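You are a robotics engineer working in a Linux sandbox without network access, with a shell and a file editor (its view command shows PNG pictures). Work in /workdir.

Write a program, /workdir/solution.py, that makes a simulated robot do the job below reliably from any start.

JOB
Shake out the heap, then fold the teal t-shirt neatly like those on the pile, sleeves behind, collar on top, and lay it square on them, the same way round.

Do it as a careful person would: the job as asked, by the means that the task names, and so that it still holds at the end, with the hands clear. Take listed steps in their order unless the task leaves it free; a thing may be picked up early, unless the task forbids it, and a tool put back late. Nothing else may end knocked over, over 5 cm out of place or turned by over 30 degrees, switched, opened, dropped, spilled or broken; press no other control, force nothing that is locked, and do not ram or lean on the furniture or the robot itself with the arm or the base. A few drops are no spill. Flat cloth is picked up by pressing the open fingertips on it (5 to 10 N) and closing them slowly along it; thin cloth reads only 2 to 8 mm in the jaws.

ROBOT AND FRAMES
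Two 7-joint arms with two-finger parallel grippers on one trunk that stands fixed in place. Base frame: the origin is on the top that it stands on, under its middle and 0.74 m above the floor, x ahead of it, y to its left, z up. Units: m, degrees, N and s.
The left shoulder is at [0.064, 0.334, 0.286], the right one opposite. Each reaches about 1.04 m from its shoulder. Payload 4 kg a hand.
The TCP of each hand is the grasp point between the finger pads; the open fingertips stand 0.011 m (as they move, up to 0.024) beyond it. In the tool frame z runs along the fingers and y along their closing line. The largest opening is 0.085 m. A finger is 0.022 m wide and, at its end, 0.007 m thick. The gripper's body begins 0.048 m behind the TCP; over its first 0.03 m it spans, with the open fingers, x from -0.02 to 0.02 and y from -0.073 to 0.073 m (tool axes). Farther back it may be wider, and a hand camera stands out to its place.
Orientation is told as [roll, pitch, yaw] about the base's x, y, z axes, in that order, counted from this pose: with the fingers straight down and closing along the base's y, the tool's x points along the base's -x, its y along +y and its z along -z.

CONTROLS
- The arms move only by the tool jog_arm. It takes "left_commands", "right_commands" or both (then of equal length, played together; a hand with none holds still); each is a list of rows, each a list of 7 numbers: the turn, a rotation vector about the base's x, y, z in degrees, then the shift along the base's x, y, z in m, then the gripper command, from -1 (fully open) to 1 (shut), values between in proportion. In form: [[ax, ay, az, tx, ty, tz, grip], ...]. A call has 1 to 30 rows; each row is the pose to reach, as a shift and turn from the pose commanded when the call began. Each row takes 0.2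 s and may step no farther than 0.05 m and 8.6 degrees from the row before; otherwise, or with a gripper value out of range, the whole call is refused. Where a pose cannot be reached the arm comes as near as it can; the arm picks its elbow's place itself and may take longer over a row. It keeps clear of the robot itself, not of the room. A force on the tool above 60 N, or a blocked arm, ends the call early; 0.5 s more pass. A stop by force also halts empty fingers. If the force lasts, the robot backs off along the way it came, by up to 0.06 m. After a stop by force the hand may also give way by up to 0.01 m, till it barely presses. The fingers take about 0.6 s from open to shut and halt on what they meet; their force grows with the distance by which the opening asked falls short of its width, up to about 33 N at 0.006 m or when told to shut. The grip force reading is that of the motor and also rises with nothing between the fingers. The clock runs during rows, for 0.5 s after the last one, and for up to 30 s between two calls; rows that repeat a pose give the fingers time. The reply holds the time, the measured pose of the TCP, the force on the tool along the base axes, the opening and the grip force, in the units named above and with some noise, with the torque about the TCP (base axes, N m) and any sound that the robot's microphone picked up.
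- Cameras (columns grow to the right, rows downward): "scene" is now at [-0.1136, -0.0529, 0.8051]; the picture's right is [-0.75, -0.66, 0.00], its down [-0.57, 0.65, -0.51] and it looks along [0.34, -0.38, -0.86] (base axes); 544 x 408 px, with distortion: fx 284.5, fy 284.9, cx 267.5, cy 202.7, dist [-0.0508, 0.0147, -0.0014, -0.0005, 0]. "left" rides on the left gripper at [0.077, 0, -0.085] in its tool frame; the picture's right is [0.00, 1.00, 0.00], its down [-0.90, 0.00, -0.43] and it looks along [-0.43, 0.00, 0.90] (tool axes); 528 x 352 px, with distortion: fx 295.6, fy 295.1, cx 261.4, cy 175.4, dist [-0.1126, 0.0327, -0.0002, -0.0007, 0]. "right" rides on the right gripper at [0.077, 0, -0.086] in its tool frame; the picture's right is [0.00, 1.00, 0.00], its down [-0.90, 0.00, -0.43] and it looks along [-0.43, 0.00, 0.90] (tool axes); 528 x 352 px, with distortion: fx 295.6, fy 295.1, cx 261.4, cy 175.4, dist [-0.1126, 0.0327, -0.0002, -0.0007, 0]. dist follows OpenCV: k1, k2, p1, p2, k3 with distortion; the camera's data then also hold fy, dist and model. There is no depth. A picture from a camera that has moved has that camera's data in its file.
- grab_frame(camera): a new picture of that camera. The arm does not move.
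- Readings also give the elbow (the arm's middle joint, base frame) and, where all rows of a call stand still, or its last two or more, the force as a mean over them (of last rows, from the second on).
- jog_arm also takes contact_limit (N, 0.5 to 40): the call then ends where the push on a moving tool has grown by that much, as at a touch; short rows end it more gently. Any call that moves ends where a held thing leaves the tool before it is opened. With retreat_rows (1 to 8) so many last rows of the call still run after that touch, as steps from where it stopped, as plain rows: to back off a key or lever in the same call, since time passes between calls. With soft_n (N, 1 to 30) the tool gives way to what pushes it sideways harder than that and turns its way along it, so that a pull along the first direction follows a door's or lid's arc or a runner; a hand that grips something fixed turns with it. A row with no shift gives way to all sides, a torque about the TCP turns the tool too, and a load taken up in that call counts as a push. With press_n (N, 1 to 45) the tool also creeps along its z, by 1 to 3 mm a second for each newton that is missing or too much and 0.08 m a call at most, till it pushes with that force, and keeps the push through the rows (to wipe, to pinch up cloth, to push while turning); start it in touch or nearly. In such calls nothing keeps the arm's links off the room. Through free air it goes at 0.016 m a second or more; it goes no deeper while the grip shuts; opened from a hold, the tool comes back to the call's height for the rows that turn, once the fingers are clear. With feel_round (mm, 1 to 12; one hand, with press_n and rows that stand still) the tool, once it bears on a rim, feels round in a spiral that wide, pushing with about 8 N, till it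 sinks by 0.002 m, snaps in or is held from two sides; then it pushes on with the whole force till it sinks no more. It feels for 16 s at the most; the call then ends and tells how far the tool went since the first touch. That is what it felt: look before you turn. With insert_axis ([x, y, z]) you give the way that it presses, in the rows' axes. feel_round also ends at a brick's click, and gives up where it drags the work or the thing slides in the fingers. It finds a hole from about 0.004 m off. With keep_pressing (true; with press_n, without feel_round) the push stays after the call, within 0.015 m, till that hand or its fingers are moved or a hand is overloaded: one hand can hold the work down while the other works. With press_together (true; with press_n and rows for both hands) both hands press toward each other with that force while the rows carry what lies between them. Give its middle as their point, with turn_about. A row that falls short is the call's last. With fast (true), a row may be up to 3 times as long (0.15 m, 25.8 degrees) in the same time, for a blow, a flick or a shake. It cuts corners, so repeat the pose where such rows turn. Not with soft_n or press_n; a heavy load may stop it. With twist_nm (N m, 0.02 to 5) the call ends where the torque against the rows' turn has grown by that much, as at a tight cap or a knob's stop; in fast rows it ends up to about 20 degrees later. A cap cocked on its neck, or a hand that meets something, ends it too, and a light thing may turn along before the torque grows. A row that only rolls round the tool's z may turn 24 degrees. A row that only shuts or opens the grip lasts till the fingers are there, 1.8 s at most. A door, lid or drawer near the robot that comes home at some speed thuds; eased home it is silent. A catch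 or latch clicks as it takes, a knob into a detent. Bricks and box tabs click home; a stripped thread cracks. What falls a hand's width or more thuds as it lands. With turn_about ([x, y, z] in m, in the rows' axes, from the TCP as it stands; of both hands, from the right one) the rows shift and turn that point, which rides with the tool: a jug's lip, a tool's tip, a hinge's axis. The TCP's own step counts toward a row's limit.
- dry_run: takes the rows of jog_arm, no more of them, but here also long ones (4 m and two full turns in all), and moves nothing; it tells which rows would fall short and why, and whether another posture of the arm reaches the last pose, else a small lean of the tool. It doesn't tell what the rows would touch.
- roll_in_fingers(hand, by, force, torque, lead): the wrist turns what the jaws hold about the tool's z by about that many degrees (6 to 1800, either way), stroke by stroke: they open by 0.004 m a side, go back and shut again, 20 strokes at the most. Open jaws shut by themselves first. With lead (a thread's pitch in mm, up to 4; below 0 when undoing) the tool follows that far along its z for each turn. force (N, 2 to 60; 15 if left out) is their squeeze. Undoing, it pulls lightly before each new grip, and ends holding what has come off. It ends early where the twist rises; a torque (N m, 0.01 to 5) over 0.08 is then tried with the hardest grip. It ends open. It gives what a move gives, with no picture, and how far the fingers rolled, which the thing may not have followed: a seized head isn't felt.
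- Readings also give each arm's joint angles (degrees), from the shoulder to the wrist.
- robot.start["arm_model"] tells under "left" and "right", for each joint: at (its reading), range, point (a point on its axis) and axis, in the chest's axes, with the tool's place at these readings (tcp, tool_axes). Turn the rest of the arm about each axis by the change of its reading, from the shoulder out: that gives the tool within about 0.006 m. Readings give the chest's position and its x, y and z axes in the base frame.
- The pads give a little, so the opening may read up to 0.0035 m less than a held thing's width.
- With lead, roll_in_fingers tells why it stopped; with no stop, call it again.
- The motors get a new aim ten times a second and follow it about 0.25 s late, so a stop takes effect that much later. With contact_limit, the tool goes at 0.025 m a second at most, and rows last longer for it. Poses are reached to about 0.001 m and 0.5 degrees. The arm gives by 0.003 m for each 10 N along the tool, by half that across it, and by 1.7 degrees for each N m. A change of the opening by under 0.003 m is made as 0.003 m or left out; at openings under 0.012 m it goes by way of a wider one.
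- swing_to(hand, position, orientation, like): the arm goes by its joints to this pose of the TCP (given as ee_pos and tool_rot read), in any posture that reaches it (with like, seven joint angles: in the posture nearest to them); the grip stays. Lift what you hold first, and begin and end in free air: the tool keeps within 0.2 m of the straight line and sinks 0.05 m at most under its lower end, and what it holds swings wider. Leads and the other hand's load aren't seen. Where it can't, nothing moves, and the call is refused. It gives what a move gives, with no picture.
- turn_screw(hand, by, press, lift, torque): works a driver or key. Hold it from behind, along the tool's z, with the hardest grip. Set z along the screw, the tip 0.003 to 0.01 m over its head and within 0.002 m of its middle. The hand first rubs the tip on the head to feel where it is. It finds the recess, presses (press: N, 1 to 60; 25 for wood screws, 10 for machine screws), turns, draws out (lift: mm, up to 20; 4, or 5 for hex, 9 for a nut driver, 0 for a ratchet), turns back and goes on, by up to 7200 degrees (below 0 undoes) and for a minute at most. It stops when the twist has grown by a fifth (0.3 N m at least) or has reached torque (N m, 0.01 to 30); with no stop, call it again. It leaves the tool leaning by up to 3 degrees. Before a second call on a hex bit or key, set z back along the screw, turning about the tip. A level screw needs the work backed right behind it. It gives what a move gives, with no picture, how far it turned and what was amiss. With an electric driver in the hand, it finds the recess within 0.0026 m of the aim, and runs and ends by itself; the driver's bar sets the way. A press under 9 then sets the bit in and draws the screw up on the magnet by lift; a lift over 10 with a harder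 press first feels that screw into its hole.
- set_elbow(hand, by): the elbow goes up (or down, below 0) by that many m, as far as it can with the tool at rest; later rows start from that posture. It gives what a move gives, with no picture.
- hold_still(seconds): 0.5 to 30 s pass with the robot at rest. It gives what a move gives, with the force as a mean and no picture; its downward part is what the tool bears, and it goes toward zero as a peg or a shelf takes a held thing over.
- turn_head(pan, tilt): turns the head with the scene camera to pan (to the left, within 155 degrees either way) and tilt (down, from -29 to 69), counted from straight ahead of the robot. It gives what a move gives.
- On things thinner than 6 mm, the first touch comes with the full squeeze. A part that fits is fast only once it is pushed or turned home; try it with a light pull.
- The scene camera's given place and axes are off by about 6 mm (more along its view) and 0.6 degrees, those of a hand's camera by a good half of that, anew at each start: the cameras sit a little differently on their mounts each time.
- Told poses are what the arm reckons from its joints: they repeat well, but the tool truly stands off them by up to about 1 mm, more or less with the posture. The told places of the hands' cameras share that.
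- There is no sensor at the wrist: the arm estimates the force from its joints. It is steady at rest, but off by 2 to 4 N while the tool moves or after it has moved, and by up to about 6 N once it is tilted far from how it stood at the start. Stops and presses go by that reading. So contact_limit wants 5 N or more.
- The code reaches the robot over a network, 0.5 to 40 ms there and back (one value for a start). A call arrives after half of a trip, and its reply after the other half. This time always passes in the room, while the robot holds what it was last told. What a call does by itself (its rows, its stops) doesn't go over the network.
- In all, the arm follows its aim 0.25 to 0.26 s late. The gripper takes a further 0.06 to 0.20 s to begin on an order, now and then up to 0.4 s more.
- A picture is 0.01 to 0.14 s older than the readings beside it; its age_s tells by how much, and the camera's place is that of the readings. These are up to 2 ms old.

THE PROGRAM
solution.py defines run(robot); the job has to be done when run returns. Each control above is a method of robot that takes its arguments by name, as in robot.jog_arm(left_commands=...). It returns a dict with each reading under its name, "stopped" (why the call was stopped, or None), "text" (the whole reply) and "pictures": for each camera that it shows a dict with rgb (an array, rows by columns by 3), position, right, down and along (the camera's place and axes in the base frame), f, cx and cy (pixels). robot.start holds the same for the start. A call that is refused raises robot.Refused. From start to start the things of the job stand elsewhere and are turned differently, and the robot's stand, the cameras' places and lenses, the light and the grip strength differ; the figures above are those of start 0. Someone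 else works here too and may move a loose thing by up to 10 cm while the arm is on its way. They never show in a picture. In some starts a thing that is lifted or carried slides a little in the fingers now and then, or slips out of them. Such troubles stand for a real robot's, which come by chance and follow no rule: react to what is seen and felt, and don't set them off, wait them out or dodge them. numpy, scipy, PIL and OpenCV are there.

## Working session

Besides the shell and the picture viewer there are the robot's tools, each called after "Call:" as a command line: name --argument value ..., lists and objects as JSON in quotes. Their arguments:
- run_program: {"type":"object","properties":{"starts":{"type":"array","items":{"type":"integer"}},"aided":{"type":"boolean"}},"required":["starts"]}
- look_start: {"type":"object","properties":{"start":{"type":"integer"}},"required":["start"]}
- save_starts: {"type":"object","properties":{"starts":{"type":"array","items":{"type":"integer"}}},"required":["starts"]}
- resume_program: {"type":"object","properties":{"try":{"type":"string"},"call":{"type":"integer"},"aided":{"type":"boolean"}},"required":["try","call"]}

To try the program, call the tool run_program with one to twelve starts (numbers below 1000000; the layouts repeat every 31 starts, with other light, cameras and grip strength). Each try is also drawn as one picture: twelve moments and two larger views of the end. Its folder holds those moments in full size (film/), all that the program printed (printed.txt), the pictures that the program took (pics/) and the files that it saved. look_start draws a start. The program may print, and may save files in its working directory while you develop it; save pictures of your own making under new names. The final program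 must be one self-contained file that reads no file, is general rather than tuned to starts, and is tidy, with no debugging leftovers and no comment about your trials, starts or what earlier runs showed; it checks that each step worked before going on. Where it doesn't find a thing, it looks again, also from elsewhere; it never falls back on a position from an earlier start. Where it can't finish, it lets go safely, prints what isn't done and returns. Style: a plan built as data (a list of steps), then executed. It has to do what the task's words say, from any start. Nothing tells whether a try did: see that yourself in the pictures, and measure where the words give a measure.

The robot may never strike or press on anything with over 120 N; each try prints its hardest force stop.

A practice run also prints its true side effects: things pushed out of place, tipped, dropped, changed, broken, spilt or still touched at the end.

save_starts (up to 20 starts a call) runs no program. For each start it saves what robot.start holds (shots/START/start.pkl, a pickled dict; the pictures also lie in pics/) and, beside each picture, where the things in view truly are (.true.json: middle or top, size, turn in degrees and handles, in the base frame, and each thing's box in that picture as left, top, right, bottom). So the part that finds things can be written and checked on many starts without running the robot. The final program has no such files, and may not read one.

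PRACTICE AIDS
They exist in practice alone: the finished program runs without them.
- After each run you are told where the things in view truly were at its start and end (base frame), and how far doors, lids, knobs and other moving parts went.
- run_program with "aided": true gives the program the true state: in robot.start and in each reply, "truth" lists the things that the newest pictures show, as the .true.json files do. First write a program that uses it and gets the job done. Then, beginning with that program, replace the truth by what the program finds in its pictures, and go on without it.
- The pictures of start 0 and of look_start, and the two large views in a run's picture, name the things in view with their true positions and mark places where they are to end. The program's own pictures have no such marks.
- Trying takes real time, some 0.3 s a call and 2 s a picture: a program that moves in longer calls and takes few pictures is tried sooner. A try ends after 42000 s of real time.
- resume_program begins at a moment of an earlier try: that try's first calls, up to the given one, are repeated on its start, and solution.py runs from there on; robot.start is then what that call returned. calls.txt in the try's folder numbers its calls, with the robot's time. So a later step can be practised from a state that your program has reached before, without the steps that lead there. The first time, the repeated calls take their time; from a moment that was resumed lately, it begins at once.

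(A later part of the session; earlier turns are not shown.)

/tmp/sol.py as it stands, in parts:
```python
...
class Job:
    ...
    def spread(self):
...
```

```bash
cd /workdir; python3 - <<'E'
import glob,cv2,numpy as np
ims=[]
for d in sorted(glob.glob('runs/01[5-8]*')):
    fs=sorted(glob.glob(d+'/v*spread.png'))
    if not fs: continue
    ms=sorted(glob.glob(d+'/v*measure.png'))
    f=[x for x in fs if not ms or x<ms[0]][-1]
    im=cv2.resize(cv2.imread(f)[70:-70,70:-70],(185,185),interpolation=cv2.INTER_AREA)
    cv2.putText(im,d[6:].replace('start','')+' L%d'%(int(d.split('start')[1])%31),(2,12),0,0.42,(0,0,255),1); ims.append(im)
ims+=[ims[0]*0]*(-len(ims)%8)
cv2.imwrite('pics/v.png',np.vstack([np.hstack(ims[i:i+8]) for i in range(0,len(ims),8)]))
E
```

```text
(no output)
```

View /workdir/pics/v.png

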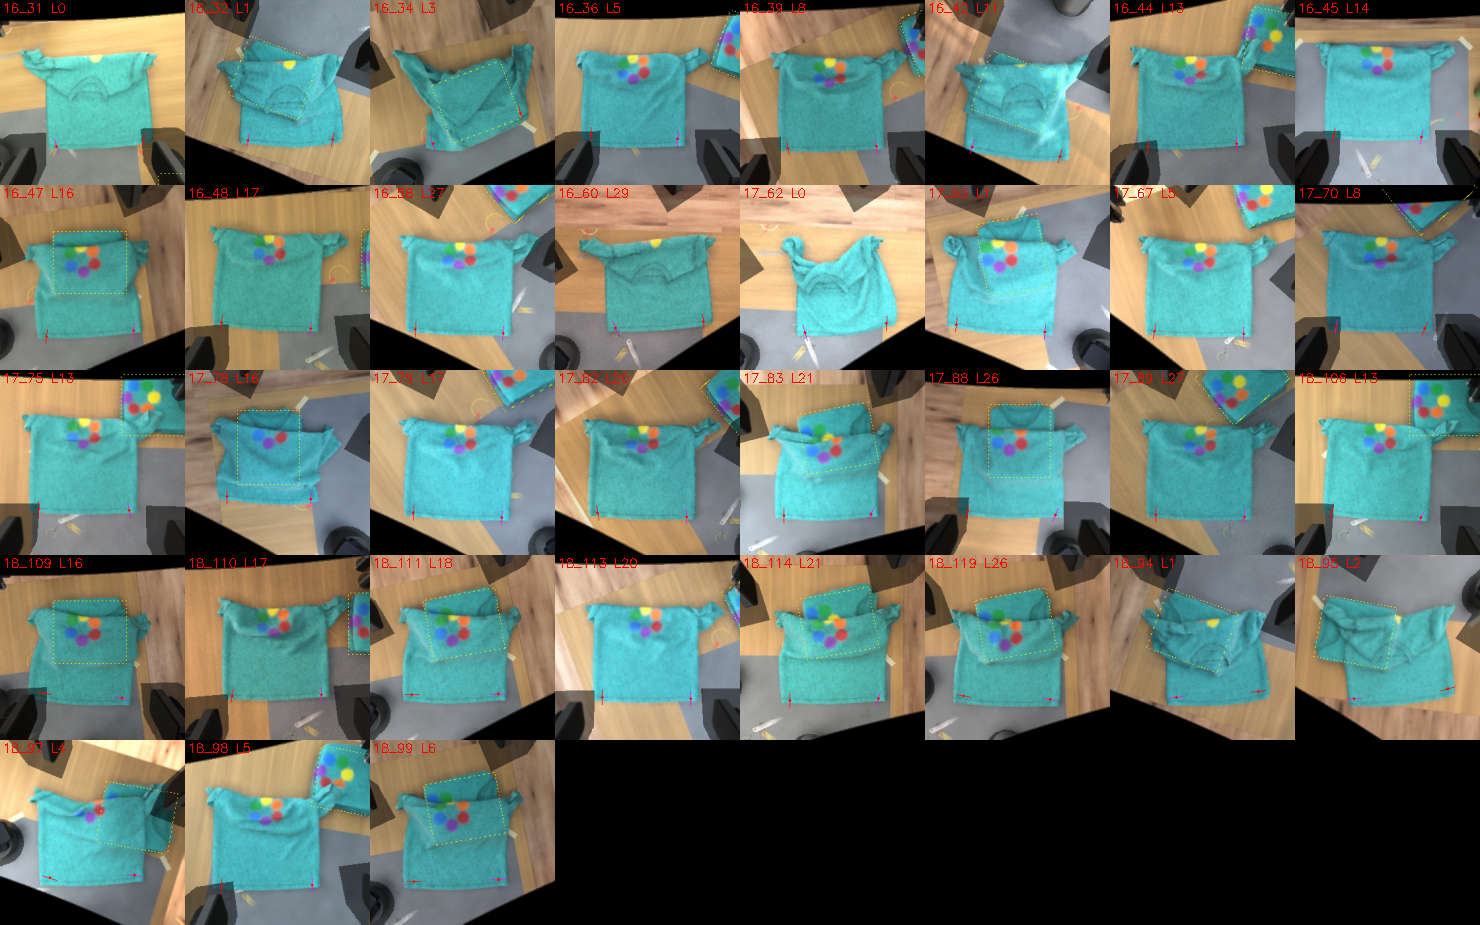

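```bash
cd /workdir; python3 - <<'E'
import glob,cv2,numpy as np
ims=[]
for s in (94,95,114,97,99,109,111,119):
    d='runs/018_start%d'%s
    fs=sorted(glob.glob(d+'/v*measure.png'))
    sp=[x for x in sorted(glob.glob(d+'/v*spread.png')) if x>fs[0]]
    f=[x for x in fs if not sp or x<sp[0]][-1]
    im=cv2.resize(cv2.imread(f)[40:-60,50:-50],(370,370),interpolation=cv2.INTER_CUBIC)
    cv2.putText(im,d[6:].replace('start','')+' L%d'%(s%31),(2,12),0,0.42,(0,0,255),1); ims.append(im)
cv2.imwrite('pics/v.png',np.vstack([np.hstack(ims[i:i+4]) for i in range(0,len(ims),4)]))
E
for s in 94 95 114 97 99 109 111 119; do echo $s; grep -E "lays|taut|pile \[" runs/018_start$s/log.txt | head -4 | cut -c14-150;  grep -E "outline" runs/018_start$s/log.txt | head -1| cut -c14-; grep -A3 "STEP measure" runs/018_start$s/log.txt | grep truth | head -1 | cut -c14-; done
```

```text
94
   pile [0.356, -0.112] -47.525 0.226 0.191 0.039
   lays {True: ([0.139, 0.126], -47.525, True, 26.059), False: ([0.534, 0.079], -137.525, False, 141.469), 'shaken': ([0.423, 0.112], -11
   taut 0.435 l w0.0059 g15 z0.353 F[2.4, -1.8, -0.5] r w0.0033 g20 z0.352 F[-4.2, 1.1, -0.1]
   taut 0.291 l w0.0033 g19 z0.472 F[-3.8, -2.3, -0.7] r w0.0033 g20 z0.470 F[1.5, 3.5, -0.7]
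   outline s -0.0 0.431 0.03:-116/104 0.06:-128/153 0.12:-142/191 0.18:-123/204 0.24:-108/144 0.30:nan/120 0.36:nan/nan 0.40:nan/nan
   truth own [[0.464, -0.187, 0.063], [0.425, -0.189, 0.057], [0.115, -0.051, 0.025], [0.376, 0.09, 0.01]] neck [0.17, 0.093, 0.002] top 0.077 open 0.67
95
   pile [0.375, -0.15] -47.851 0.221 0.189 0.039
   lays {True: ([0.144, 0.105], -47.851, True, 25.787), False: ([0.466, -0.31], 122.149, False, 138.843), 'shaken': ([0.429, 0.088], -127
   taut 0.439 l w0.0051 g22 z0.354 F[3.9, -1.2, 0.4] r w0.0035 g8 z0.354 F[-2.1, 0.2, 0.9]
   taut 0.286 l w0.0032 g23 z0.471 F[-3.4, -2.4, -0.7] r w0.0035 g23 z0.471 F[3.0, 2.9, 0.5]
   outline s -0.001 0.316 0.03:-96/101 0.06:-130/153 0.12:-132/191 0.18:-110/192 0.24:-102/142 0.30:nan/124 0.36:nan/nan 0.40:nan/nan
   truth own [[0.472, -0.204, 0.064], [0.427, -0.234, 0.061], [0.109, -0.077, 0.003], [0.371, 0.076, 0.01]] neck [0.166, 0.054, 0.002] top 0.076 open 0.64
114
   pile [0.389, -0.117] -34.579 0.22 0.185 0.036
   lays {True: ([0.105, 0.079], -34.579, True, 22.153), False: ([0.554, -0.23], 145.421, False, 123.275), 'shaken': ([0.203, -0.281], 45.
   taut 0.443 l w0.0040 g40 z0.353 F[2.7, -2.4, -1.6] r w0.0026 g40 z0.352 F[-2.7, -0.3, -0.8]
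   taut 0.297 l w0.0023 g40 z0.471 F[-1.0, -2.6, -0.3] r w0.0020 g39 z0.473 F[1.2, -0.2, 0.7]
   outline s -0.0 0.294 0.03:-99/91 0.06:-129/132 0.12:-194/194 0.18:-135/216 0.24:-121/133 0.30:nan/nan 0.36:nan/nan 0.40:nan/nan
   truth own [[0.47, -0.105, 0.059], [0.407, -0.179, 0.084], [0.098, -0.154, 0.005], [0.396, 0.133, 0.009]] neck [0.159, 0.066, 0.009] top 0.091 open 0.67
97
   pile [0.395, -0.127] -37.874 0.22 0.185 0.029
   lays {True: ([0.123, 0.085], -37.874, True, 20.568), False: ([0.537, -0.238], 142.126, False, 130.081), 'shaken': ([0.184, -0.268], 62
   taut 0.407 l w0.0052 g44 z0.353 F[2.2, -1.0, -0.1] r w0.0040 g43 z0.352 F[-1.7, 1.4, -1.0]
   taut 0.296 l w0.0032 g44 z0.470 F[-0.2, -2.8, -2.5] r w0.0032 g44 z0.472 F[2.1, 2.7, -0.5]
   outline s -0.0 0.39 0.03:-102/96 0.06:-143/141 0.12:-206/198 0.18:-174/205 0.24:-111/123 0.30:nan/114 0.36:nan/nan 0.40:nan/nan
   truth own [[0.443, -0.13, 0.053], [0.45, -0.148, 0.063], [0.168, -0.212, 0.015], [0.432, 0.115, -0.005]] neck [0.2, 0.035, 0.004] top 0.088 open 0.65
99
   pile [0.394, -0.073] -45.772 0.219 0.186 0.034
   lays {True: ([0.153, 0.175], -45.772, True, 29.109), False: ([0.477, -0.215], 124.228, False, 131.513), 'shaken': ([0.18, -0.197], 34.
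   taut 0.422 l w0.0041 g40 z0.352 F[1.1, -2.1, 0.1] r w0.0041 g40 z0.351 F[-1.4, 1.5, -1.0]
   taut 0.301 l w0.0036 g7 z0.474 F[-3.0, -2.9, 0.7] r w0.0032 g40 z0.473 F[3.2, 2.3, -0.6]
   outline s -0.0 0.408 0.03:-104/90 0.06:-145/135 0.12:-208/194 0.18:-172/208 0.24:-105/124 0.30:nan/115 0.36:nan/nan 0.40:nan/91
   truth own [[0.486, -0.1, 0.091], [0.438, -0.122, 0.06], [0.148, -0.126, 0.008], [0.47, 0.146, 0.006]] neck [0.221, 0.108, 0.005] top 0.101 open 0.67
109
   pile [0.368, -0.101] -52.225 0.223 0.19 0.04
   lays {True: ([0.17, 0.155], -52.225, True, 26.986), False: ([0.608, -0.117], 177.775, False, 137.918), 'shaken': ([0.194, -0.236], 37.
   taut 0.429 l w0.0053 g36 z0.354 F[2.2, -4.4, 0.2] r w0.0020 g37 z0.353 F[-1.4, 4.3, -0.5]
   taut 0.271 l w0.0040 g13 z0.473 F[-3.3, -2.5, -0.4] r w0.0045 g10 z0.474 F[2.5, 3.3, -1.2]
   outline s 0.001 0.397 0.03:-107/106 0.06:-143/137 0.12:-212/169 0.18:-165/175 0.24:nan/118 0.30:nan/nan 0.36:nan/nan 0.40:-32/nan
   truth own [[0.446, -0.116, 0.065], [0.434, -0.186, 0.069], [0.137, -0.124, 0.008], [0.458, 0.073, -0.004]] neck [0.24, 0.098, 0.003] top 0.099 open 0.63
111
   pile [0.387, -0.1] -47.335 0.22 0.185 0.031
   lays {True: ([0.139, 0.169], -47.335, True, 25.187), False: ([0.466, -0.244], 122.665, False, 143.263), 'shaken': ([0.17, -0.218], 32.
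   taut 0.423 l w0.0048 g39 z0.353 F[1.8, -6.1, 0.7] r w0.0039 g39 z0.352 F[-2.6, 3.4, -0.1]
   taut 0.311 l w0.0027 g39 z0.473 F[-3.9, -4.9, 0.3] r w0.0024 g39 z0.472 F[3.5, 5.1, -2.0]
   outline s 0.0 0.334 0.03:-101/101 0.06:-155/147 0.12:-151/169 0.18:-119/167 0.24:nan/145 0.30:nan/119 0.36:nan/nan 0.40:nan/nan
   truth own [[0.427, -0.114, 0.074], [0.424, -0.142, 0.07], [0.148, -0.03, 0.019], [0.422, 0.105, -0.072]] neck [0.222, 0.121, 0.007] top 0.082 open 0.61
119
   pile [0.35, -0.102] -37.085 0.22 0.187 0.031
   lays {True: ([0.107, 0.082], -37.085, True, 29.974), False: ([0.618, -0.079], -177.085, False, 124.308), 'shaken': ([0.174, -0.269], 4
   taut 0.439 l w0.0037 g43 z0.353 F[3.3, -3.3, -0.4] r w0.0037 g42 z0.351 F[-1.9, 2.1, -0.7]
   taut 0.297 l w0.0030 g44 z0.474 F[-1.1, -1.5, -1.1] r w0.0022 g44 z0.473 F[1.1, 1.2, -0.4]
   outline s 0.0 0.419 0.03:-103/95 0.06:-145/137 0.12:-201/194 0.18:-162/190 0.24:-110/119 0.30:nan/126 0.36:-78/126 0.40:nan/124
   truth own [[0.561, -0.135, 0.013], [0.447, -0.187, 0.034], [0.149, -0.202, 0.005], [0.402, 0.089, 0.008]] neck [0.178, 0.038, 0.003] top 0.073 open 0.7
```

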